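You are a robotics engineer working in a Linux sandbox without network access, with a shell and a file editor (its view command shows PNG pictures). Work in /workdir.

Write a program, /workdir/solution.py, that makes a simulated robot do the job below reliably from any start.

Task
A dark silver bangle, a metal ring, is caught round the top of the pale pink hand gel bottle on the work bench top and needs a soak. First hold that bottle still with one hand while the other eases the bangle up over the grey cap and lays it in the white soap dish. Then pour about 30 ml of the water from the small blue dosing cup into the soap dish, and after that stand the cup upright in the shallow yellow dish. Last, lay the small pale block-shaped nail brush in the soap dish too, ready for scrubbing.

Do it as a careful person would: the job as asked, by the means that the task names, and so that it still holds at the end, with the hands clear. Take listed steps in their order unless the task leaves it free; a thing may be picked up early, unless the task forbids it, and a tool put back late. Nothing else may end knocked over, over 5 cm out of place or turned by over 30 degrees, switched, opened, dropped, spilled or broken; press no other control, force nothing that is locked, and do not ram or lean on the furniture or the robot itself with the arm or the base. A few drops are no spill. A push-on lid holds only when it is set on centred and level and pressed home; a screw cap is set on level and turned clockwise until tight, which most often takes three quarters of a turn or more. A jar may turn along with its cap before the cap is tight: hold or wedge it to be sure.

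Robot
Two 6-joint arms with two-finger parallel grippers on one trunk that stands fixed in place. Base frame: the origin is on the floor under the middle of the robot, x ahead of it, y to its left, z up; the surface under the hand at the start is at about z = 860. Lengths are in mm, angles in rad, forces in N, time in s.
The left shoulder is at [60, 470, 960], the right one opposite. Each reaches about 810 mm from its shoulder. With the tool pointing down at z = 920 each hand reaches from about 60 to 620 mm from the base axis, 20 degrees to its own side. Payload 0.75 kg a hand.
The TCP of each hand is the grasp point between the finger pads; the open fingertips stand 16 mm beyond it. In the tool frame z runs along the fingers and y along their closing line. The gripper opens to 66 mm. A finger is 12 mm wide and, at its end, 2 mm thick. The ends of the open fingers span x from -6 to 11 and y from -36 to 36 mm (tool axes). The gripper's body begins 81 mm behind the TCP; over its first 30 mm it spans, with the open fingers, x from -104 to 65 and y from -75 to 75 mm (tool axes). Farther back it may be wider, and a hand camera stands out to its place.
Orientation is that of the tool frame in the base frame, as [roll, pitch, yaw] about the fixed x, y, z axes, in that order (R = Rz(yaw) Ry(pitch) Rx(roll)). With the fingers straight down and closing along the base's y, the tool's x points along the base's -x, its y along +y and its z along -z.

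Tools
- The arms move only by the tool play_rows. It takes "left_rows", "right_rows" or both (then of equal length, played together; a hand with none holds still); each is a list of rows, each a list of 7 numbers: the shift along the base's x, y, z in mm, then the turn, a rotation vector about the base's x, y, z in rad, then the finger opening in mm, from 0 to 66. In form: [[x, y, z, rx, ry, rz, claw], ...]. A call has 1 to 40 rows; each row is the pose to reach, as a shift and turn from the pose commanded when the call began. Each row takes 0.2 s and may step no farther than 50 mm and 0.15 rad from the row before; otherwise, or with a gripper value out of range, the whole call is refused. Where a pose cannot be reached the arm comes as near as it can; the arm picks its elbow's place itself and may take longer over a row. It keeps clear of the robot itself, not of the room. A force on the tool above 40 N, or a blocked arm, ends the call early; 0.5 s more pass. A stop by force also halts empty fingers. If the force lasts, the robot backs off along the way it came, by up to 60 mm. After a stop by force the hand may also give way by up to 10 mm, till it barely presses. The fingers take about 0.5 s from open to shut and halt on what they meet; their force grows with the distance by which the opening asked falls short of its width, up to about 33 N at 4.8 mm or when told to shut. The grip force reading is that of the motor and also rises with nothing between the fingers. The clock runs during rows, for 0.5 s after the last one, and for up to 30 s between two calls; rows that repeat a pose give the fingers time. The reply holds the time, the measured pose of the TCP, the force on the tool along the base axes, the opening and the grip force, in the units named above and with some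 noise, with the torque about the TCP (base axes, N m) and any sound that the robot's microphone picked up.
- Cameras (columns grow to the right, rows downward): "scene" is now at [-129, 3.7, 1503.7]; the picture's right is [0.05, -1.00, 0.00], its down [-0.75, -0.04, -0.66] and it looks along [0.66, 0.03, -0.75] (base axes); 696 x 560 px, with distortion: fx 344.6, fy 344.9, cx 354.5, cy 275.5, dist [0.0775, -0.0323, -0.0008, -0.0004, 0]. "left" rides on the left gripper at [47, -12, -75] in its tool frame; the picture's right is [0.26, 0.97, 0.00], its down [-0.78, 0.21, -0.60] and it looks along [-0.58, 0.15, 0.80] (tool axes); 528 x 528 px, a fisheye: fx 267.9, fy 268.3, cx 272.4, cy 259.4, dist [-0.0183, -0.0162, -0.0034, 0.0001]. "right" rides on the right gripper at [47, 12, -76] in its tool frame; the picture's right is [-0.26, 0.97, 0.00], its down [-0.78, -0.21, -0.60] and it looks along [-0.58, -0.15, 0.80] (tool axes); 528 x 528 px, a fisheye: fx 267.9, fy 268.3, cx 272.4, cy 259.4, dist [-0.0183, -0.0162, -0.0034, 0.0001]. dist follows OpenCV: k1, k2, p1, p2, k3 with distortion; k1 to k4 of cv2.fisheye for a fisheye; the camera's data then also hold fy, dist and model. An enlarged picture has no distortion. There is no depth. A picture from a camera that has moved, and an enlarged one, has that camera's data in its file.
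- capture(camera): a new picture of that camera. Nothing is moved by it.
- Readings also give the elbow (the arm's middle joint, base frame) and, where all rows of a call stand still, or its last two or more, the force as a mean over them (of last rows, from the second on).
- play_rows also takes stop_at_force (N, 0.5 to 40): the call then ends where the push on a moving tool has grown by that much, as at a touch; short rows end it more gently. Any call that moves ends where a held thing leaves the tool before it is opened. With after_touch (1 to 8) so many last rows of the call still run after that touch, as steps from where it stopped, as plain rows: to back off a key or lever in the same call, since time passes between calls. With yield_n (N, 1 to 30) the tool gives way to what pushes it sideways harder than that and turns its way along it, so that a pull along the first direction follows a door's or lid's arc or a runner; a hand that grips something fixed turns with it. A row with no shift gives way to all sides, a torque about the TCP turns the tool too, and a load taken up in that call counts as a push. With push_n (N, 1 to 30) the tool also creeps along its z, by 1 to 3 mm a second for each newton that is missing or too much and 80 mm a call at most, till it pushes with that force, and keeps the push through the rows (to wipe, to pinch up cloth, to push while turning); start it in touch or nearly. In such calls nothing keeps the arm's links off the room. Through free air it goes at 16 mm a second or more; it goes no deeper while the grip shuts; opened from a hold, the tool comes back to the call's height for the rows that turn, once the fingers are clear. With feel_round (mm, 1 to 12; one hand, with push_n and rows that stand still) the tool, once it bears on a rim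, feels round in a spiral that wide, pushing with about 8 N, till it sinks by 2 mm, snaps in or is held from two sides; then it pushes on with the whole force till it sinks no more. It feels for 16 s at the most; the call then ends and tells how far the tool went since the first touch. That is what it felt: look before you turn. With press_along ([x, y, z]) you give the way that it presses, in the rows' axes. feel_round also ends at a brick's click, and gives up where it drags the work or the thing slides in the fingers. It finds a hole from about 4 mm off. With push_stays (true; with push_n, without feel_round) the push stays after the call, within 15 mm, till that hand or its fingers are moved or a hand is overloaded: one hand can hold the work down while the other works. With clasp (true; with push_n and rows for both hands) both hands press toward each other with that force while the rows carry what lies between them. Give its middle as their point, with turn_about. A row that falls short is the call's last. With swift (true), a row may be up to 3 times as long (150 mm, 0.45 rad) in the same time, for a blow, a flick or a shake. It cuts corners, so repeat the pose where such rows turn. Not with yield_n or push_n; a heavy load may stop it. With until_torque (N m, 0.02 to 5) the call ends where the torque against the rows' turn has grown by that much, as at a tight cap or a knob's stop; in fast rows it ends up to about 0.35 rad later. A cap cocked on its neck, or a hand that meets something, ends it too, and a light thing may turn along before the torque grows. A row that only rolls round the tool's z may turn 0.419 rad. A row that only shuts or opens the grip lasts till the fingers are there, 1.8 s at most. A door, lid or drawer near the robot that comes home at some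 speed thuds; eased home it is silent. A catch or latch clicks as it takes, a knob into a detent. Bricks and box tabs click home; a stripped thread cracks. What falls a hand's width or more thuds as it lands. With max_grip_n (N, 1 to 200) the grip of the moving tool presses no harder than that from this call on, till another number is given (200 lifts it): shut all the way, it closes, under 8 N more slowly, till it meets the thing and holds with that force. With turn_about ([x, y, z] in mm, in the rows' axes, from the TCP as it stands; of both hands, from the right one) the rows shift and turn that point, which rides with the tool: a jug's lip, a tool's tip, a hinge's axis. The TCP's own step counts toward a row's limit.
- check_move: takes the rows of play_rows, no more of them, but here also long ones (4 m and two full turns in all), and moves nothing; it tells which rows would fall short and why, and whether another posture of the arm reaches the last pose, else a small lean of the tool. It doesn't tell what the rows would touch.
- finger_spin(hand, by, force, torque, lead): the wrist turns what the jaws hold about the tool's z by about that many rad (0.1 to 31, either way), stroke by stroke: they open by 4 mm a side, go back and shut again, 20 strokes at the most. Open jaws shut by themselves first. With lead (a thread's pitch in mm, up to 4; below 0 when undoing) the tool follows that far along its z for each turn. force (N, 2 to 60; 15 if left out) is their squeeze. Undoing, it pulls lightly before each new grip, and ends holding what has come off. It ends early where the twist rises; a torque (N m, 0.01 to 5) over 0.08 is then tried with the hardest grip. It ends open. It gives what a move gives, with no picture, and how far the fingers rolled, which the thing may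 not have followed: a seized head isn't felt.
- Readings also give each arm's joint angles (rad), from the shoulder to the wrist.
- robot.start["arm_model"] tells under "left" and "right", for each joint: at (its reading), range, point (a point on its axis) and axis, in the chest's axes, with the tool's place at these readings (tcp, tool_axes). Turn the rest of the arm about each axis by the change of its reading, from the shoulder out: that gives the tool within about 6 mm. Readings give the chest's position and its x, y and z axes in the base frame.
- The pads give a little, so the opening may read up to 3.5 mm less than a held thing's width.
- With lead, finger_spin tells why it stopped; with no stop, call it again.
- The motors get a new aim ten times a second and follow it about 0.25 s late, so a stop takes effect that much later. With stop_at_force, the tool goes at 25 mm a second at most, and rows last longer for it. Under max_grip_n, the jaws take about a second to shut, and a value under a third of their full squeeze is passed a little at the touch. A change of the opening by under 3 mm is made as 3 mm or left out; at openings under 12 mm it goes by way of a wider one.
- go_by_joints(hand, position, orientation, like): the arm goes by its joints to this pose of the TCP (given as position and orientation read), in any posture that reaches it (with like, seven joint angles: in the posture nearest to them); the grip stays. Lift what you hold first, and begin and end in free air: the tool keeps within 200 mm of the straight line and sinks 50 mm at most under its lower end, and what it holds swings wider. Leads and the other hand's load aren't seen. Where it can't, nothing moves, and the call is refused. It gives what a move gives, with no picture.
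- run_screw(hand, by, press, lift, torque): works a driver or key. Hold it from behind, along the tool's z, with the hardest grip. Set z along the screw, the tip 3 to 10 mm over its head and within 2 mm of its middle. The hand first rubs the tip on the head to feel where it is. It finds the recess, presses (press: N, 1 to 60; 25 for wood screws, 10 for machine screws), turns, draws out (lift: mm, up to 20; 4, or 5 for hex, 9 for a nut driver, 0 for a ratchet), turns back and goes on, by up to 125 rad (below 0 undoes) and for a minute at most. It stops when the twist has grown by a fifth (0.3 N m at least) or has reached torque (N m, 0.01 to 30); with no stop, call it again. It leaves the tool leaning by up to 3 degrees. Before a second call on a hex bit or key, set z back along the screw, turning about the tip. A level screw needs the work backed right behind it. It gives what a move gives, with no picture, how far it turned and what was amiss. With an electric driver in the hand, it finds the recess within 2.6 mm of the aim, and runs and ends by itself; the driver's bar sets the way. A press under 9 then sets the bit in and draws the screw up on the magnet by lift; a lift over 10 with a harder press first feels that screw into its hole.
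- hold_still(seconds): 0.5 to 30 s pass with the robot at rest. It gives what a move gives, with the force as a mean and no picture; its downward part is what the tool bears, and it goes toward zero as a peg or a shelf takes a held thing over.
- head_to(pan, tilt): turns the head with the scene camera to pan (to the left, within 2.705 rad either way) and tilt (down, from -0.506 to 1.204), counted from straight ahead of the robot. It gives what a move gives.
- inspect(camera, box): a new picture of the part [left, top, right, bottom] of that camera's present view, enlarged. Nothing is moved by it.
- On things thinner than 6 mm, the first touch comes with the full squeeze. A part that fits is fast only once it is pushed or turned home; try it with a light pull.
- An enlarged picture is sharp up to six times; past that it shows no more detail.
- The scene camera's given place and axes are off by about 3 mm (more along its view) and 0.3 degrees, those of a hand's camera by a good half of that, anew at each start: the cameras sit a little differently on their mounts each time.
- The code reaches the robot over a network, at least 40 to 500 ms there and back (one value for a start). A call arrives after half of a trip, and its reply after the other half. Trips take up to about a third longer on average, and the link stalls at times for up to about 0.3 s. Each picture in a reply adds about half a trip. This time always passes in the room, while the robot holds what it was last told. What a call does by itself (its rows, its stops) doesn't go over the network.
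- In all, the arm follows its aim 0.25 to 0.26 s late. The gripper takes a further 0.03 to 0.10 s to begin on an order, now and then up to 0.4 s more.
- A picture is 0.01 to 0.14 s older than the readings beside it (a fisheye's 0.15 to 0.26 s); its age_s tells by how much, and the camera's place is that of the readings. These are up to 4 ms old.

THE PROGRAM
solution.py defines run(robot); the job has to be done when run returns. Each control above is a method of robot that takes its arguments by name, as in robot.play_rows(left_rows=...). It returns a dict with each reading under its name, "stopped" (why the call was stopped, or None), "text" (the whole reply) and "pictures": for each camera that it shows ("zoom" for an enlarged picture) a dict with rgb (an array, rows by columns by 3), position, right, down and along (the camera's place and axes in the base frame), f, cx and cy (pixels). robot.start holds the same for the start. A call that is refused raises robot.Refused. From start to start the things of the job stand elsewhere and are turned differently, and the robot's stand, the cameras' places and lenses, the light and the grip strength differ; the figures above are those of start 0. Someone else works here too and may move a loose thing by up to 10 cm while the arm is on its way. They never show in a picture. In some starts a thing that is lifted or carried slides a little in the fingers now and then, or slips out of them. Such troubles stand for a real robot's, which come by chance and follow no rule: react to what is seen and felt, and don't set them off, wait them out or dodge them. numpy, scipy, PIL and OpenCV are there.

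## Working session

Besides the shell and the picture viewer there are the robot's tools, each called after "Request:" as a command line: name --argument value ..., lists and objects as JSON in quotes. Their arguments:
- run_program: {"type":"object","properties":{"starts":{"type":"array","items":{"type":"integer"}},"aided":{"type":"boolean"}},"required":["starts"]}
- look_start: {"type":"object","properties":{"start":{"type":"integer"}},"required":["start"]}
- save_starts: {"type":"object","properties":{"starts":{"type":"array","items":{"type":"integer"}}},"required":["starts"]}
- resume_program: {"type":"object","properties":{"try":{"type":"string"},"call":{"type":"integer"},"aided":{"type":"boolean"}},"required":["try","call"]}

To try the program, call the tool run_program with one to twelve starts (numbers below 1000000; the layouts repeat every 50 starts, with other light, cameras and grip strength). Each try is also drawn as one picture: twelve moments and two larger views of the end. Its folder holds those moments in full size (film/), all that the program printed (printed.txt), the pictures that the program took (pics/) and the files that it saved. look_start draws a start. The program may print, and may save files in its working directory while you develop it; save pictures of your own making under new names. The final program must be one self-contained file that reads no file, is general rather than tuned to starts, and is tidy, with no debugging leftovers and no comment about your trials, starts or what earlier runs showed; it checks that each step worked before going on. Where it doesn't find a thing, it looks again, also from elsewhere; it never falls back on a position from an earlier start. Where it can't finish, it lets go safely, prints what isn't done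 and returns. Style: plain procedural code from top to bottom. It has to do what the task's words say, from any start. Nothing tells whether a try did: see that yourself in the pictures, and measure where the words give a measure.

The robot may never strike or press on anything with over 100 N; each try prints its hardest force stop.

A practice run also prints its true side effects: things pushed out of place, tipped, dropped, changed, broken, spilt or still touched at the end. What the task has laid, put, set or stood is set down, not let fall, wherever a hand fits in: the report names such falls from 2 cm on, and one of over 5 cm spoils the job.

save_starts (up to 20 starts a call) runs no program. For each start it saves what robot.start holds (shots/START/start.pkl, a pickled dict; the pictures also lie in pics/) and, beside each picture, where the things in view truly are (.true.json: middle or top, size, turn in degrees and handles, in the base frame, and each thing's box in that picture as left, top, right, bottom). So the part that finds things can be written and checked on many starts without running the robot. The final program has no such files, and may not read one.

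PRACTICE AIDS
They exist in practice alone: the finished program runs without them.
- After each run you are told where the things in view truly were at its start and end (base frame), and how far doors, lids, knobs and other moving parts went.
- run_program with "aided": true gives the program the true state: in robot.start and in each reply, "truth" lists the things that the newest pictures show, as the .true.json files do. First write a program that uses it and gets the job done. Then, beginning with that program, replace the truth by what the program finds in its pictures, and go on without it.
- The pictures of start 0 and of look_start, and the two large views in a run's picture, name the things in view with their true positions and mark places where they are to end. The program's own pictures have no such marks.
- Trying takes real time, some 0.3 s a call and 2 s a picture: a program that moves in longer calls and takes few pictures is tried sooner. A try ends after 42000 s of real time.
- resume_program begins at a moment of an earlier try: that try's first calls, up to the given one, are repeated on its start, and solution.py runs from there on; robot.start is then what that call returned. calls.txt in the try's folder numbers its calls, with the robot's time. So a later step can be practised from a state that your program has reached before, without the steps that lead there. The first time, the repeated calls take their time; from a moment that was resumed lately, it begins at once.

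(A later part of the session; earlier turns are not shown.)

```bash
cd /workdir && cat dev/z_rec.py dev/fits.py dev/log.sh dev/build.sh dev/mock.py dev/lib.py; ls runs; ls runs/010_start1 | head -30; nproc
```

```text
# ======================= development recorder (not part of the final program)
import sys, pickle, time, traceback
REC = SimpleNamespace(lines=[], fits=[], t=0.0, calls=0, truth=[], job=None)
np.set_printoptions(suppress=True, linewidth=200, precision=1)
def _phase():
    f = sys._getframe(); n = []
    while f and f.f_code.co_name != 'managed': n.append(f.f_code.co_name); f = f.f_back
    return '/'.join(x for x in n[::-1] if not x.startswith(('_', '<')) and x not in ('approach', 'reach', 'play', 'move'))
def _note(*a): REC.lines.append('%5.1f #%d ' % (REC.t, REC.calls) + ' '.join(map(str, a)))
def _wrap():
    g = globals(); o = {k: g[k] for k in ('fit', 'look', 'move', 'set_claw', 'water_seen', 'check_load', 'ranked', 'run', 'survey')}
    def _fit(view, things, spread, search=0):
        m, s = o['fit'](view, things, spread, search); c = centre_of(*things[0])
        _note('FIT', len(REC.fits), _phase(), things[0][0], 'match %.2f' % s, 'd', carried(m, c) - c, 'rot', np.degrees(turn_of(m)), 'search %d' % search)
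        pic = {k: v for k, v in view.items() if k in ('position', 'right', 'down', 'along', 'f', 'fy', 'cx', 'cy', 'dist', 'model', 'pose')}
        REC.fits.append(dict(pic=pic, rgb=view['rgb'], hidden=view['hidden'].copy(), things=list(things), spread=spread, search=search, motion=m, match=s, phase=_phase(), t=REC.t))
        return m, s
    def _look(job, arm, name):
        o['look'](job, arm, name); _note('   err', arm.side[0], arm.error[:3], np.degrees(arm.error[3:]))
    def _move(arm, goal, speed=30.0, rest=1):
        o['move'](arm, goal, speed, rest); t = tool_of(arm)
        _note('move', _phase(), arm.side[0], 'to', goal[:3, 3] - BENCH * UP, 'miss(tool)', carried(inverse(goal), t[:3, 3]), '%.1fdeg' % np.degrees(np.linalg.norm(step_between(goal, t)[3:])), 'w %.1f' % arm.width, 'F', REC.force)
    def _set_claw(arm, opening, force=None):
        o['set_claw'](arm, opening, force); _note('CLAW', _phase(), arm.side[0], '%.1f' % opening, force, '-> %.1f' % arm.width, 'grip', REC.grip)
    def _water_seen(view, cup):
        w = o['water_seen'](view, cup); _note('WATER %.1f' % w, 'tilt %.1f' % np.degrees(tilt_of(cup))); return w
    def _ranked(job, arm, options, ends, touched=(), count=1):
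        r = o['ranked'](job, arm, options, ends, touched, count); p = r[0][1][-1]
        _note('plan', _phase(), arm.side[0], 'cost %.1f az %.0f lean %.0f' % (r[0][0], np.degrees(bearing(p[:, 2])), np.degrees(np.arccos(-p[2, 2])))); return r
    def _survey(job, *needed):
        REC.job = job; s = o['survey'](job, *needed)
        _note('THINGS', {n: (p[:3, 3] - BENCH * UP).round().astype(int).tolist() for n, p in job.things.items()})
        if not job.holder: REC.clutter = job.clutter.data.astype(np.int16)
        return s
    class _Robot:
        def __init__(self, robot): self.robot, self.start, self.Refused = robot, robot.start, robot.Refused
        def __getattr__(self, name):
            def _call(**k):
                r = getattr(self.robot, name)(**k); REC.calls += 1; REC.t = r.get('time', REC.t)
                for h in ('left', 'right'):
                    if h + '_rows' in k: REC.force, REC.grip = np.array(r[h + '_contact_force']), r[h + '_grip_force']
                if r.get('stopped'): _note('STOPPED', r['stopped'])
                for line in r.get('text', '').splitlines():
                    if any(w in line.lower() for w in ('sound', 'heard', 'thud', 'click', 'short')): _note('TEXT', line[:200])
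                if r.get('truth'): REC.truth.append((REC.t, REC.calls, r['truth']))
                return r
            return _call
    def _print(*a): _note('PRINT', *a); __import__('builtins').print('%.0f' % REC.t, *a)
    def _run(robot):
        try: o['run'](_Robot(robot))
        except Exception: _print(traceback.format_exc())
        finally:
            open('log.txt', 'w').write('\n'.join(REC.lines) + '\n')
            for f in REC.fits: f['rgb'] = cv2.imencode('.png', f['rgb'], [cv2.IMWRITE_PNG_COMPRESSION, 1])[1]; f['hidden'] = cv2.imencode('.png', f['hidden'])[1]
            pickle.dump(dict(fits=REC.fits, truth=REC.truth, clutter=getattr(REC, 'clutter', None)), open('rec.pkl', 'wb'))
    g.update(fit=_fit, look=_look, move=_move, set_claw=_set_claw, water_seen=_water_seen, ranked=_ranked, run=_run, survey=_survey, print=_print)
_wrap()
# usage: fits.py run [indices or substring...] -> montage of recorded fits
import sys; sys.path.insert(0,'/workdir/dev')
from lib import *
def load(run):
    R=pickle.load(open(f'/workdir/runs/{run}/rec.pkl','rb')); return R
def view_from(f):
    v=view_of({**f['pic'],'rgb':cv2.imdecode(f['rgb'],1)}); v['pose']=f['pic']['pose']; v['hidden']=cv2.imdecode(f['hidden'],0); return v
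def drawn(f,label=''):
    v=view_from(f)
    im=overlay(v,[(n,f['motion']@p) for n,p in f['things']])
    if im.shape[1]>600: im=np.ascontiguousarray(im[:,68:628])
    cv2.putText(im,'%s %s %.2f'%(label,f['things'][0][0],f['match']),(5,22),0,.75,(255,0,255),2); return im
if __name__=='__main__':
    ims=[]
    for run in sys.argv[1].split(','):
        F=load(run)['fits']
        for k,f in enumerate(F):
            if any((a.isdigit() and int(a)==k) or (not a.isdigit() and a in f['phase']+':'+f['things'][0][0]) for a in sys.argv[2:]): ims.append(drawn(f,run.split('start')[1]+'/%d'%k))
    cols=min(len(ims),4 if len(ims)<=12 else 5); tile(ims,cols,min(528,1700//cols))
#!/bin/bash
# log.sh RUN pattern [antipattern]
sed 's/soak_bangle/S/; s/pour_water/P/; s/lay_in_soap_dish/lay/; s/miss(tool)/miss/; s/measure_held_water/meas/; s/ease_off_bottle/ease/; s/lay_brush/B/; s/\/cheapest//; s/ search [0-9]*//; s/ match//; s/  */ /g; s/\[ /[/g' /workdir/runs/$1/log.txt | grep -E "$2" | grep -vE "${3:-survey/|plan.*rise|plan.*lookout}" | cut -c1-150
#!/bin/bash
cd /workdir; cat src/[a-y]_*.py > solution.py; [ "$1" = rec ] && cat dev/z_rec.py >> solution.py; python -m py_compile solution.py && wc -l solution.py; rm -rf __pycache__
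import sys; sys.path.insert(0,'/workdir/dev')
import lib, collections
from lib import *
L=pickle.load(open('/workdir/dev/layouts.pkl','rb'))
def clutter_pts(th):
    pts={}
    for t in th:
        if 'size' not in t or t['name'] in NAMES.values() or t['name'].endswith(' cap') or t['centre'][2]<850 or t['centre'][2]>1050: continue
        s=np.array(t['size'])/2
        if t['name']=='measuring jug':
            c=np.array(t['centre']); h=np.array(t['handles'][0]); d=unit((h-c)*[1,1,0])
            p=np.vstack([surface([(60,0),(60,145)])+[c[0],c[1],860]]+[np.linspace(c*[1,1,0]+r*d+890*UP,c*[1,1,0]+r*d+995*UP,12) for r in(70,80,90)])
        else: p=carried(pose_of(t['centre'],turned(np.radians(t['yaw'])*UP)),block(-s,s,10))
        pts[t['name'],tuple(t['centre'])]=p
    return np.vstack(list(pts.values()))
class Refused(Exception): pass
def trial(i,verbose=False,change=None):
    P,th=L[i]; P={k:v.copy() for k,v in P.items()}
    if change: change(P)
    st=pickle.load(open(f'/workdir/shots/{i}/start.pkl','rb')); cl=cKDTree(clutter_pts(th))
    tool={h:read_pose(st,h) for h in('left','right')}; width={'left':66,'right':66}; S=SimpleNamespace(t=0,job=None,notes=[],worst=collections.defaultdict(lambda:(1e9,'')))
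    def phase():
        f=sys._getframe(); n=[]
        while f: n.append(f.f_code.co_name); f=f.f_back
        return '/'.join(x for x in n[::-1] if x not in('<module>','trial','run','managed','move','play','play_rows','phase','low','<lambda>','main','mapstar','worker','_bootstrap','_launch','__init__','_Popen','start','_repopulate_pool_static','_repopulate_pool','Pool','pick','cheapest'))
    def low(key,v):
        if v<S.worst[key][0]: S.worst[key]=(v,phase())
    def play_rows(left_rows=None,right_rows=None,max_grip_n=None):
        h='left' if left_rows else 'right'; rows=np.array(left_rows or right_rows); arm=getattr(S.job,h); base=tool[h]
        d=np.diff(np.vstack([np.zeros(6),rows[:,:6]]),axis=0)
        assert len(rows)<=40 and np.linalg.norm(d[:,:3],axis=1).max()<=50 and np.linalg.norm(d[:,3:],axis=1).max()<=0.15
        S.t+=0.2*len(rows)+0.8; o='right' if h=='left' else 'left'
        trees={n:cKDTree(carried(p,SHAPES[n])) for n,p in S.job.things.items()}; ot=cKDTree(carried(tool[o],np.vstack([HAND,finger_points(width[o])])))
        q0=joints_at(h,base)
        for r in rows:
            p=stepped(base,r[:6]); q=joints_at(h,p); body=carried(p,HAND); fing=carried(p,np.vstack([finger_points(max(width[h],0)),load_points(arm)]))
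            low('-reach',-np.linalg.norm(wrist_of(h,p))); low('bend',np.degrees(q[4])); low('-bend',-np.degrees(q[4])); low('-dq',-np.degrees(abs(q-q0).max())); q0=q
            low('-twist',-np.degrees(abs(q[[3,5]]).max()))
            low('bench',body[:,2].min()-BENCH); low('clutter',cl.query(np.vstack([body,fing]),distance_upper_bound=80)[0].min()); low('hands',ot.query(np.vstack([body,fing]),distance_upper_bound=80)[0].min())
            for n,t in trees.items():
                low('body',t.query(body,distance_upper_bound=60)[0].min())
                ph=phase(); ok=(n in('bottle','bangle') and any(k in ph for k in('hold_bottle','ease_off','let_go_of'))) or (n in('soap dish','bangle','brush') and 'lay_in' in ph) or (n=='cup' and('take_cup' in ph or 'stand_cup/release' in ph)) or (n=='yellow dish' and 'stand_cup' in ph) or(n=='brush' and 'take_brush' in ph) or (n=='soap dish' and 'pour' in ph) or 'pick_up' in ph
                if not ok: low('ends',t.query(fing,distance_upper_bound=60)[0].min())
            if arm.load=='cup' and phase().split('/')[-1]!='pour': low('-cuptilt',-np.degrees(tilt_of(p@arm.hold)))
        tool[h]=p; arm.slack=np.zeros(6)
        if rows[-1,6]==0:
            if not arm.load and S.job.holder is not arm:
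                n=min(trees,key=lambda n:np.linalg.norm(centre_of(n,S.job.things[n])-p[:3,3])+(0 if n!='soap dish' else 100)); width[h]={'bottle':57,'bangle':7,'cup':47,'brush':22}[n]
        else: width[h]=rows[-1,6]
        r={'stopped':None,h+'_width':width[h],h+'_position':p[:3,3],h+'_orientation':Rotation.from_matrix(p[:3,:3]).as_euler('xyz')}
        return r
    robot=SimpleNamespace(start=st,play_rows=play_rows,head_to=lambda **k:None,Refused=Refused)
    def survey(job,*needed):
        S.job=job
        if not job.things: job.things.update(P); job.filled=job.water=44.3
        for arm in(job.left,job.right):
            if arm is not job.holder: lib.park(job,arm)
        job.clutter=cl
        for n in('bangle','brush'):
            if n in job.things and n in job.lifted and n not in job.laid:
                S.notes.append('%s drop %.0f tilt %.0f'%(n,job.things[n][2,3]-BENCH-IN_DISH[n],np.degrees(tilt_of(job.things[n])))); job.laid.add(n)
                job.things[n]=shifted(job.things['soap dish'],IN_DISH[n]*UP)
    lib.survey=survey; lib.friction_at=lambda *a:np.zeros(6)
    def look(job,arm,name):
        S.t+=0.9; s=carried(inverse(tool_of(arm)@arm.eye),centre_of(name,job.things[name])); low('-offaxis',-np.degrees(angle_between(s,UP)))
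    lib.look=look; lib.check_load=lambda *a:None; lib.hand_view=lambda a:None; lib.zoom_on=lambda *a:None; lib.scene_view=lambda *a:None
    lib.fit=lambda *a:(np.eye(4),1); lib.water_seen=lambda *a:14.3
    def ranked_(job,arm,options,ends,touched=(),count=1):
        r=RANKED(job,arm,options,ends,touched,count); c,poses=r[0]; ph=phase().replace('/ranked_','')
        if 'handier' not in ph: 
            if -c<S.worst['-cost'][0]: S.worst['-cost']=(-c,ph)
        if verbose:
            p=poses[-1]; print('   %-60s %s cost %.1f az %.0f lean %.0f at %s'%(ph,arm.side[0],c,np.degrees(bearing(p[:,2])),np.degrees(np.arccos(-p[2,2])),(p[:3,3]-BENCH*UP).round(0)),'q',np.degrees(joints_at(arm.side,p)).round(0))
        return r
    lib.ranked=ranked_; out=[]; lib.print=lambda *a:out.append(' '.join(map(str,a)))
    lib.run(robot)
    return i,S.t,S.notes,dict(S.worst),out
RANKED=lib.ranked
LIM={'-reach':-596,'bend':12,'-bend':-122,'-dq':-35,'-twist':-170,'bench':16,'clutter':18,'hands':12,'body':11,'ends':9,'-cuptilt':-24,'-cost':-12,'-offaxis':-56}
def show(r,all=False):
    i,t,notes,w,out=r; print(i,'t %.0f'%t,*notes,*[o for o in out if not o.startswith('Done')],*['\n      %s %.0f %s'%(k,*v) for k,v in w.items() if all or v[0]<LIM[k]])
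if __name__=='__main__':
    if len(sys.argv)==2: show(trial(int(sys.argv[1]),True),True)
    else:
        from multiprocessing import Pool
        for r in Pool(2).imap(trial,list(map(int,sys.argv[1:])) or range(50)): show(r)
import glob, pickle, json, sys, time
for f in sorted(glob.glob('/workdir/src/[a-y]_*.py')): exec(compile(open(f).read(),f,'exec'),globals())
np.set_printoptions(suppress=True,linewidth=200,precision=2)
NAMES={'bottle':'hand gel bottle','cup':'dosing cup','soap dish':'soap dish','yellow dish':'coin dish','brush':'nail brush','bangle':'silver bangle'}
def truth_poses(things):
    T={t['name']:t for t in things if 'centre' in t}; o={}
    for n,m in NAMES.items():
        if m in T:
            c=T[m]['centre']; o[n]=pose_of([c[0],c[1],c[2]+0.5 if n=='bangle' else T[m]['foot_top_z'][0]],turned(np.radians(T[m]['yaw'])*UP))
    return o
def shot(i):
    s=pickle.load(open(f'/workdir/shots/{i}/start.pkl','rb'))
    th=[t for c in('scene','left','right') for t in json.load(open(f'/workdir/shots/{i}/pics/000_{c}.true.json'))['things']]
    return s,truth_poses(th),th
def overlay(view,things,scale=1,crop=None):
    im=view['rgb'][:,:,::-1].copy(); im[view['hidden']>0]=im[view['hidden']>0]//2+np.uint8([0,40,0])
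    im=cv2.resize(im,None,fx=scale,fy=scale,interpolation=cv2.INTER_CUBIC)
    for n,pose in things:
        for P,T,c in outline(n,carried(inverse(pose),view['pose'][:3,3])):
            for u,v in (project(view,carried(pose,P)) if len(P) else []):
                if abs(u)<5000 and abs(v)<5000: cv2.circle(im,(int(((u+.5)*scale-.5)*16),int(((v+.5)*scale-.5)*16)),18,(0,0,255) if c else (0,200,0),-1,cv2.LINE_AA,4)
    return im
def tile(ims,cols,W,out='/workdir/view/a.png'):
    ims=[cv2.resize(i,(W,int(i.shape[0]*W/i.shape[1])),interpolation=cv2.INTER_AREA) for i in ims]; H=max(i.shape[0] for i in ims)
    ims=[np.pad(i,((0,H-i.shape[0]),(0,0),(0,0))) for i in ims]
    while len(ims)%cols: ims.append(0*ims[0])
    cv2.imwrite(out,np.vstack([np.hstack(ims[r:r+cols]) for r in range(0,len(ims),cols)]))
def pz(r): return list(r['pictures'].values())[0]
COL=[(200,0,0),(0,0,220),(0,150,0),(150,0,150),(0,150,200),(90,90,90)]
def plot(series,title='',W=800,H=190,xs=None,dots=True):
    im=np.full((H,W,3),255,np.uint8); a=np.concatenate([np.ravel(s) for s in series]); lo,hi=np.nanmin(a),np.nanmax(a); hi+=1e-9
    X=[np.arange(len(s)) for s in series] if xs is None else xs; x0,x1=min(np.min(x) for x in X),max(np.max(x) for x in X)+1e-9
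    st=10**np.floor(np.log10((hi-lo)/2)); st*=1 if (hi-lo)/st<7 else 2 if (hi-lo)/st<14 else 5
    Y=lambda v:H-12-(v-lo)/(hi-lo)*(H-24)
    for g in np.arange(np.ceil(lo/st),hi/st)*st:
        cv2.line(im,(40,int(Y(g))),(W,int(Y(g))),(220,220,220)); cv2.putText(im,'%g'%round(g,4),(0,int(Y(g))+4),0,.35,(0,0,0))
    for k,(s,x) in enumerate(zip(series,X)):
        P=np.stack([40+(np.array(x)-x0)/(x1-x0)*(W-45),Y(np.array(s))],1); P=P[np.isfinite(P).all(1)].astype(np.int32)
        cv2.polylines(im,[P],False,COL[k%6],1,cv2.LINE_AA)
        if dots:
            for p in P: cv2.circle(im,tuple(map(int,p)),2,COL[k%6],-1)
    cv2.putText(im,title+'  x %g..%g'%(round(x0,2),round(x1,2)),(45,12),0,.45,(0,0,0)); return im
def read_pose(r,h): return pose_of(r[h+'_position'],Rotation.from_euler('xyz',r[h+'_orientation']).as_matrix())
004_start0
005_start0
006_start0
006_start4
007_start1
007_start11
007_start13
007_start2
008_start0
009_start3
009_start6
010_start0
010_start1
010_start13
010_start2
calls.txt
film
film.png
log.txt
pics
printed.txt
rec.pkl
solution.py
2
```

```bash
cd /workdir && dev/log.sh 010_start0 '.' 'survey/|plan.*rise|plan.*lookout|THINGS' | sed -n '1,200p' | cut -c1-135
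```

```text
 8.5 #10 plan S/hold_bottle r cost 1.2 az 70 lean 68
 17.6 #11 move S/hold_bottle/travel r to [425. -193.3 200. ] miss [4.6 -0.9 4.5] 1.0deg w 66.0 F [-13.7 -7.3 -4.3]
 17.6 #12 FIT 6 S/hold_bottle/look bottle 0.68 d [-1.4 -0.2 0.9] rot [1.3 -0.7 -0. ]
 17.6 #12 err r [2.2 2.2 0. ] [-0.9 0.4 -0.1]
 21.5 #13 move S/hold_bottle r to [425. -193.3 73.7] miss [-2.2 3.7 -2.2] 0.6deg w 66.0 F [3.7 3.1 7.3]
 21.5 #14 FIT 7 S/hold_bottle/look bottle 0.60 d [8.3 3.8 9.2] rot [0.8 -1.7 -0. ]
 21.5 #14 err r [-5.3 -1.2 -8.1] [-1.7 1.6 0.3]
 23.6 #15 move S/hold_bottle/settle r to [425. -193.3 73.7] miss [2.9 1.4 -0.4] 0.2deg w 66.0 F [-13.7 -2.5 4.7]
 25.8 #16 move S/hold_bottle r to [440.8 -149.7 55. ] miss [0.8 -1.7 0.2] 0.3deg w 66.0 F [-12.9 -7.2 3.8]
 27.3 #17 CLAW S/hold_bottle/grip r 0.0 15 -> 55.0 grip 15.7
 27.3 #17 plan S/ease l cost 0.0 az -68 lean 54
 31.2 #18 move S/ease/travel l to [350.6 209.4 245.9] miss [1.6 -0.4 3.3] 0.8deg w 24.0 F [-4.6 6.6 -2.6]
 35.4 #19 move S/ease/travel l to [401. -61.9 200. ] miss [-1. -9. 7.] 2.0deg w 24.0 F [-13.3 15.8 -4.1]
 35.4 #19 move S/ease/travel l to [401. -61.9 200. ] miss [-1. -9. 7.] 2.0deg w 24.0 F [-13.3 15.8 -4.1]
 35.4 #20 FIT 8 S/ease/look bangle 0.61 d [0.1 1.9 -10.9] rot [0.1 0.1 0. ]
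 35.4 #20 err l [-0.2 -1.2 9.6] [-0.5 -0.3 -0.1]
 38.5 #21 move S/ease l to [413. -89.4 122.2] miss [-2.9 -0.8 -1. ] 0.2deg w 24.0 F [-7.8 10.7 2.4]
 38.5 #22 FIT 9 S/ease/look bangle 0.54 d [0.8 0.1 2.5] rot [-1.6 0.3 0. ]
 38.5 #22 err l [-1.1 -1.6 8.2] [0.5 -0.4 -0.2]
 40.9 #23 move S/ease l to [421. -109.7 106.3] miss [-1.7 -2.5 0.8] 0.5deg w 24.0 F [-13.2 17. -1. ]
 40.9 #24 FIT 10 S/ease/look bangle 0.66 d [0.4 0.1 1. ] rot [-0.7 0.4 0. ]
 40.9 #24 err l [-1.5 -1.8 7.4] [0.8 -0.6 -0.1]
 43.2 #25 move S/ease l to [423.4 -115.7 101.6] miss [-1. 0.3 0.3] 0.1deg w 24.0 F [-15. 19.5 1.5]
 44.7 #26 CLAW S/ease/take/grip l 0.0 25 -> 9.2 grip 21.6
 47.6 #27 move S/ease l to [422.9 -114.3 157.6] miss [2. -3.4 5. ] 0.5deg w 9.2 F [-0.1 -1.2 -8.8]
 47.6 #28 FIT 11 S/ease/check_load bangle 0.45 d [-1.4 0.7 -2. ] rot [0.8 -4.6 -0.7]
 50.1 #29 move S/lay/rise l to [410.8 -89.2 200. ] miss [-2. 2.1 -0.3] 0.4deg w 9.2 F [15.6 -21.6 2. ]
 50.1 #29 plan S/lay/laying l cost 5.3 az -37 lean 24
 53.3 #30 move S/lay/travel l to [352.2 70.7 200. ] miss [1. 3.4 -9.4] 1.5deg w 9.2 F [11.1 -13.5 1.9]
 53.3 #31 FIT 12 S/lay/look/check_load bangle 0.75 d [-1.3 0.3 1.4] rot [1.8 0.1 0. ]
 53.3 #31 FIT 13 S/lay/look soap dish 0.92 d [1.3 11.8 5.9] rot [-0.6 2.2 3. ]
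 53.3 #31 err l [-5. -10.3 2. ] [0.4 -1.6 -2.3]
 56.5 #32 move S/lay l to [374.3 50.4 100.4] miss [-1.4 -2.9 -1. ] 0.4deg w 9.2 F [0.8 -2.2 6.6]
 56.5 #33 FIT 14 S/lay/look/check_load bangle 0.80 d [0.3 -0. -0.2] rot [0.2 0.1 0. ]
 56.5 #33 FIT 15 S/lay/look soap dish 0.84 d [-2.2 -2. 1.1] rot [-0.4 2.6 -1.8]
 56.5 #33 err l [-5.1 -8.9 0.5] [0.7 -3.2 -1.5]
 56.5 #33 plan S/lay/laying l cost 5.0 az -37 lean 24
 59.6 #34 move S/lay l to [374.3 51.7 50.8] miss [-1.2 -0.8 -2.3] 0.4deg w 9.2 F [0.2 -2.2 5.6]
 61.7 #35 CLAW S/lay/release l 18.2 None -> 18.2 grip 0.1
 63.5 #36 move S/lay/release l to [355.6 64.4 97.7] miss [0.1 2.1 2. ] 0.3deg w 18.2 F [7.9 -10.9 -4.4]
 64.7 #37 CLAW S/let_go_of_bottle/release r 66.0 None -> 66.0 grip 0.0
 66.5 #38 move S/let_go_of_bottle/release r to [427.2 -196.4 73.8] miss [-1.5 0.9 -0.9] 0.5deg w 66.0 F [13.3 6.2 -7.9]
 80.8 #49 FIT 30 P cup 0.82 d [0. -0. 0.] rot [-0. 0. -0.]
 80.8 #49 WATER 44.4 tilt 0.0
 80.8 #49 plan P/take_cup l cost 0.3 az -67 lean 50
 89.2 #50 move P/take_cup/travel l to [448.6 205.5 200. ] miss [5.2 -0.9 6.6] 1.0deg w 66.0 F [-13. 7.2 -5.4]
 89.2 #51 FIT 31 P/take_cup/look cup 0.66 d [-2.5 2.6 -2.4] rot [3.5 -1.9 -0. ]
 89.2 #51 err l [0.4 -4.5 1.4] [-1.8 -2. -0.9]
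 92.9 #52 move P/take_cup l to [448.6 205.5 73.4] miss [0.1 -2.5 -2.1] 0.2deg w 66.0 F [0.7 -1.7 6.3]
 92.9 #53 FIT 32 P/take_cup/look cup 0.78 d [-3.3 -6.3 1.7] rot [-1.3 -0.4 0. ]
 92.9 #53 err l [3.7 0.7 0.3] [-0.9 -1.7 -0.5]
 94.9 #54 move P/take_cup/settle l to [448.6 205.5 73.4] miss [-1.3 0.4 0.8] 0.4deg w 66.0 F [-12.2 5.8 2.5]
 97.1 #55 move P/take_cup l to [465.2 166.8 38. ] miss [1.9 -1.6 -0.1] 0.4deg w 66.0 F [-10.5 6.7 4.1]
 99.3 #56 CLAW P/take_cup/take/grip l 0.0 12 -> 47.5 grip 9.5
101.2 #57 move P/take_cup l to [464.6 166.5 66.9] miss [1.8 0.4 2.6] 0.6deg w 47.5 F [-0.2 -0.7 -11.3]
101.2 #58 FIT 33 P/take_cup/check_load cup 0.79 d [0.7 -0.7 0.6] rot [0.5 1.3 -0.8]
101.2 #58 plan P/pour/pouring l cost 0.3 az -82 lean 51
104.7 #59 move P/pour/rise l to [465.3 166.4 200. ] miss [-1.7 0.8 2.9] 0.4deg w 47.5 F [0.2 -2.3 -9.3]
107.9 #60 move P/pour/travel l to [348.9 79.7 200. ] miss [-0.4 1. -2.9] 0.5deg w 47.5 F [12.1 -8.9 1.7]
107.9 #61 FIT 34 P/pour/look/check_load cup 0.81 d [0.6 -0.5 -2.1] rot [-2.8 -9.2 -0.4]
107.9 #61 FIT 35 P/pour/look soap dish 0.96 d [1. 3.4 -2.7] rot [-0.1 1.3 -1. ]
107.9 #61 err l [0.2 -2.2 2.1] [-1.2 -2.4 -0.1]
111.6 #62 move P/pour l to [362.3 21.2 101.7] miss [1.2 -2.8 -0.2] 0.2deg w 47.5 F [-8.3 10.7 1.7]
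111.6 #63 FIT 36 P/pour/look/check_load cup 0.82 d [0.1 0.5 -0.1] rot [-1.6 0.2 -1.7]
111.6 #63 FIT 37 P/pour/look soap dish 0.96 d [-1.3 -0.9 -0.2] rot [-1. 0. -1.]
111.6 #63 err l [1.5 -2.3 2.1] [-0.6 -2.5 0.3]
111.6 #63 plan P/pour/pouring l cost 0.0 az -52 lean 42
116.0 #64 move P/pour/settle l to [383.7 5.5 100.2] miss [-0.3 0.1 0.4] 0.8deg w 47.5 F [-9.1 15.9 -3. ]
119.6 #65 move P/pour l to [384. 5.1 100.1] miss [1. -0.2 0.3] 1.9deg w 47.5 F [-8.9 14.7 -2.2]
124.8 #66 move P/pour l to [383.6 4.9 99.8] miss [0.6 1.9 1.5] 0.9deg w 47.2 F [1.8 -3.6 -2. ]
131.4 #67 move P/pour l to [384. 5.1 100.1] miss [-0.6 -1.3 -0.1] 1.3deg w 47.2 F [11.4 -15.3 -1.9]
131.4 #67 move P/pour l to [384. 5.1 100.1] miss [-0.6 -1.3 -0.1] 1.3deg w 47.2 F [11.4 -15.3 -1.9]
137.1 #68 move P/pour l to [384. 5.1 100.1] miss [-7.4 -0.4 -7.6] 2.5deg w 47.2 F [-5.1 7.3 -3.7]
139.3 #69 move P/meas/rise l to [383.9 4.5 200. ] miss [4.5 0.9 10.4] 1.1deg w 47.2 F [1.2 -0.6 -9.1]
143.5 #70 move P/meas/travel l to [290. 150. 200.] miss [-6.3 1.9 -6.5] 1.5deg w 47.2 F [9. -10.5 1.3]
143.5 #72 FIT 38 P/meas cup 0.91 d [0.3 -3.2 1.2] rot [5.8 3. -0.2]
143.5 #72 WATER 14.3 tilt 16.1
147.4 #73 move P/meas l to [290. 150. 200.] miss [-0.4 -0.4 -0.8] 0.3deg w 47.2 F [-10.7 6.9 -5.9]
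147.4 #73 plan stand_cup l cost 0.3 az -76 lean 42
149.9 #74 move stand_cup/travel l to [323. 210. 200.] miss [0.4 -0.1 0.9] 0.3deg w 47.2 F [11.2 -8.5 1.3]
149.9 #75 FIT 39 stand_cup/look/check_load cup 0.80 d [0. -0.7 0. ] rot [-1.2 -0.1 -1. ]
149.9 #75 FIT 40 stand_cup/look yellow dish 0.98 d [2.2 4.4 -0. ] rot [0.5 -0.5 -0.1]
149.9 #75 err l [0.9 -4.8 2. ] [-1.2 -2. 0.4]
153.9 #76 move stand_cup l to [333.4 181.9 74.5] miss [0.3 -0.7 -2.4] 0.2deg w 47.2 F [2.7 1.2 6.8]
153.9 #77 FIT 41 stand_cup/look/check_load cup 0.72 d [-0. 0.7 -0.3] rot [2.1 0.6 1.4]
153.9 #77 FIT 42 stand_cup/look yellow dish 0.92 d [-1.8 -1.7 0.2] rot [-1.2 -0.5 -0.1]
153.9 #77 err l [3. -4. 1.8] [-0.4 -1.7 0.4]
157.2 #78 move stand_cup l to [333.4 181.8 39.4] miss [-2.2 -1.9 -1. ] 0.3deg w 47.0 F [-1.2 0. 8.5]
158.6 #79 move stand_cup/settle l to [333.4 181.8 39.4] miss [-2.8 -1. -0.5] 0.4deg w 47.0 F [-11.1 4.5 5.7]
160.5 #80 move stand_cup/settle l to [333.4 181.8 39.4] miss [1.2 0.9 -0.1] 0.4deg w 46.5 F [-1.3 -2.3 8.3]
162.7 #81 CLAW stand_cup/release l 66.0 None -> 66.0 grip 0.2
164.5 #82 move stand_cup/release l to [325.5 219.3 78.9] miss [1.8 -1. 3. ] 0.4deg w 66.0 F [12. -7.9 -5.6]
170.9 #90 plan B/take_brush/handier l cost 2.5 az -9 lean 12
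170.9 #90 plan B/take_brush/handier r cost 0.0 az 22 lean 0
179.3 #91 move B/take_brush/travel r to [313.4 -85.9 200. ] miss [-0.6 1.9 7.8] 1.2deg w 43.2 F [-9.3 -16.6 -7.6]
179.3 #92 FIT 57 B/take_brush/look brush 0.95 d [-19.5 -16.1 1. ] rot [-4.3 7.4 2.5]
179.3 #92 err r [-5.5 3.2 -11.4] [2. -4.3 -1.3]
182.6 #93 move B/take_brush r to [329.9 -60.9 53.2] miss [4.3 -1.5 1.8] 0.2deg w 43.2 F [-3.1 -1.8 3.7]
182.6 #94 FIT 58 B/take_brush/look brush 0.99 d [-3.5 -0.7 -9.7] rot [0.8 -1.3 0.8]
182.6 #94 err r [-1.2 4.3 -2.3] [1.5 -3.4 -1.6]
184.5 #95 move B/take_brush/settle r to [329.9 -60.9 53.2] miss [-1.4 -0.8 -0.1] 0.4deg w 43.2 F [13.6 18.9 0.5]
186.4 #96 move B/take_brush r to [329.9 -60.9 18.2] miss [1.6 0.5 -1.5] 0.3deg w 43.2 F [2.7 4.2 6.6]
187.8 #97 move B/take_brush/settle r to [329.9 -60.9 18.2] miss [1.1 -0.4 0.6] 0.3deg w 43.2 F [-13.7 -16.7 -1.5]
189.8 #98 CLAW B/take_brush/take/grip r 0.0 15 -> 23.2 grip 16.2
191.6 #99 move B/take_brush r to [330.4 -61.3 47.5] miss [-0.8 0.4 0.7] 0.2deg w 23.0 F [2.6 3. -7. ]
191.6 #100 FIT 59 B/take_brush/check_load brush 0.96 d [0.1 -1. 0.6] rot [0.3 -2.3 -0.5]
194.3 #101 move B/lay/rise r to [314.9 -85.6 200. ] miss [-2.1 2.5 -1.6] 0.1deg w 23.0 F [-1.1 -2.2 -10.2]
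194.3 #101 plan B/lay/laying r cost 3.2 az 57 lean 16
198.1 #102 move B/lay/travel r to [360.7 -16.3 200. ] miss [0.8 -1. 3.5] 1.7deg w 23.0 F [-15.3 -23.6 -12.3]
198.1 #103 FIT 60 B/lay/look/check_load brush 0.98 d [0. 0.1 -0.1] rot [-2. 0.2 -0.2]
198.1 #103 FIT 61 B/lay/look soap dish 0.91 d [2.1 0.2 5.4] rot [1.6 1.9 2.9]
198.1 #103 err r [-7.3 8. -6.7] [0.4 -4.3 -3. ]
201.5 #104 move B/lay r to [393.6 33.8 78.3] miss [-0.1 -4.2 2.8] 0.5deg w 23.0 F [-18.9 -24.7 -5.1]
201.5 #105 FIT 62 B/lay/look/check_load brush 0.90 d [-0.4 -0.2 -1.8] rot [1.3 -6.3 0.5]
201.5 #105 FIT 63 B/lay/look soap dish 0.98 d [-4.1 3.2 -3.7] rot [-0.3 1.9 1.4]
201.5 #105 err r [-4.3 4.6 -3.2] [0.6 -5.4 -3.5]
201.5 #105 plan B/lay/laying r cost 2.3 az 57 lean 16
206.1 #106 move B/lay r to [393.2 37.1 74.9] miss [-0.1 -0.3 -0. ] 1.0deg w 23.0 F [-12.2 -18.1 -2.7]
206.1 #107 FIT 64 B/lay/look/check_load brush 0.80 d [0.5 -0.2 3.1] rot [-2. 9. 0.2]
206.1 #107 FIT 65 B/lay/look soap dish 0.97 d [0.3 0.5 0.3] rot [0.1 1.6 -2. ]
206.1 #107 err r [-5.5 4.2 -3.5] [0.5 -6.4 -2.5]
208.9 #108 move B/lay r to [393.2 37.1 34.9] miss [-0.2 -0.6 -1.1] 0.4deg w 23.0 F [4.5 5.4 6.5]
210.6 #109 CLAW B/lay/release r 32.0 None -> 32.0 grip 0.1
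212.4 #110 move B/lay/release r to [385. 25. 83.3] miss [-1.1 2.2 1.4] 0.3deg w 32.0 F [-1.7 -3.4 -9.7]
218.6 #115 PRINT Done, with 30 ml poured.
```

```bash
cd /workdir && python dev/fits.py 010_start1 check_load:cup
```

```text
(no output)
```

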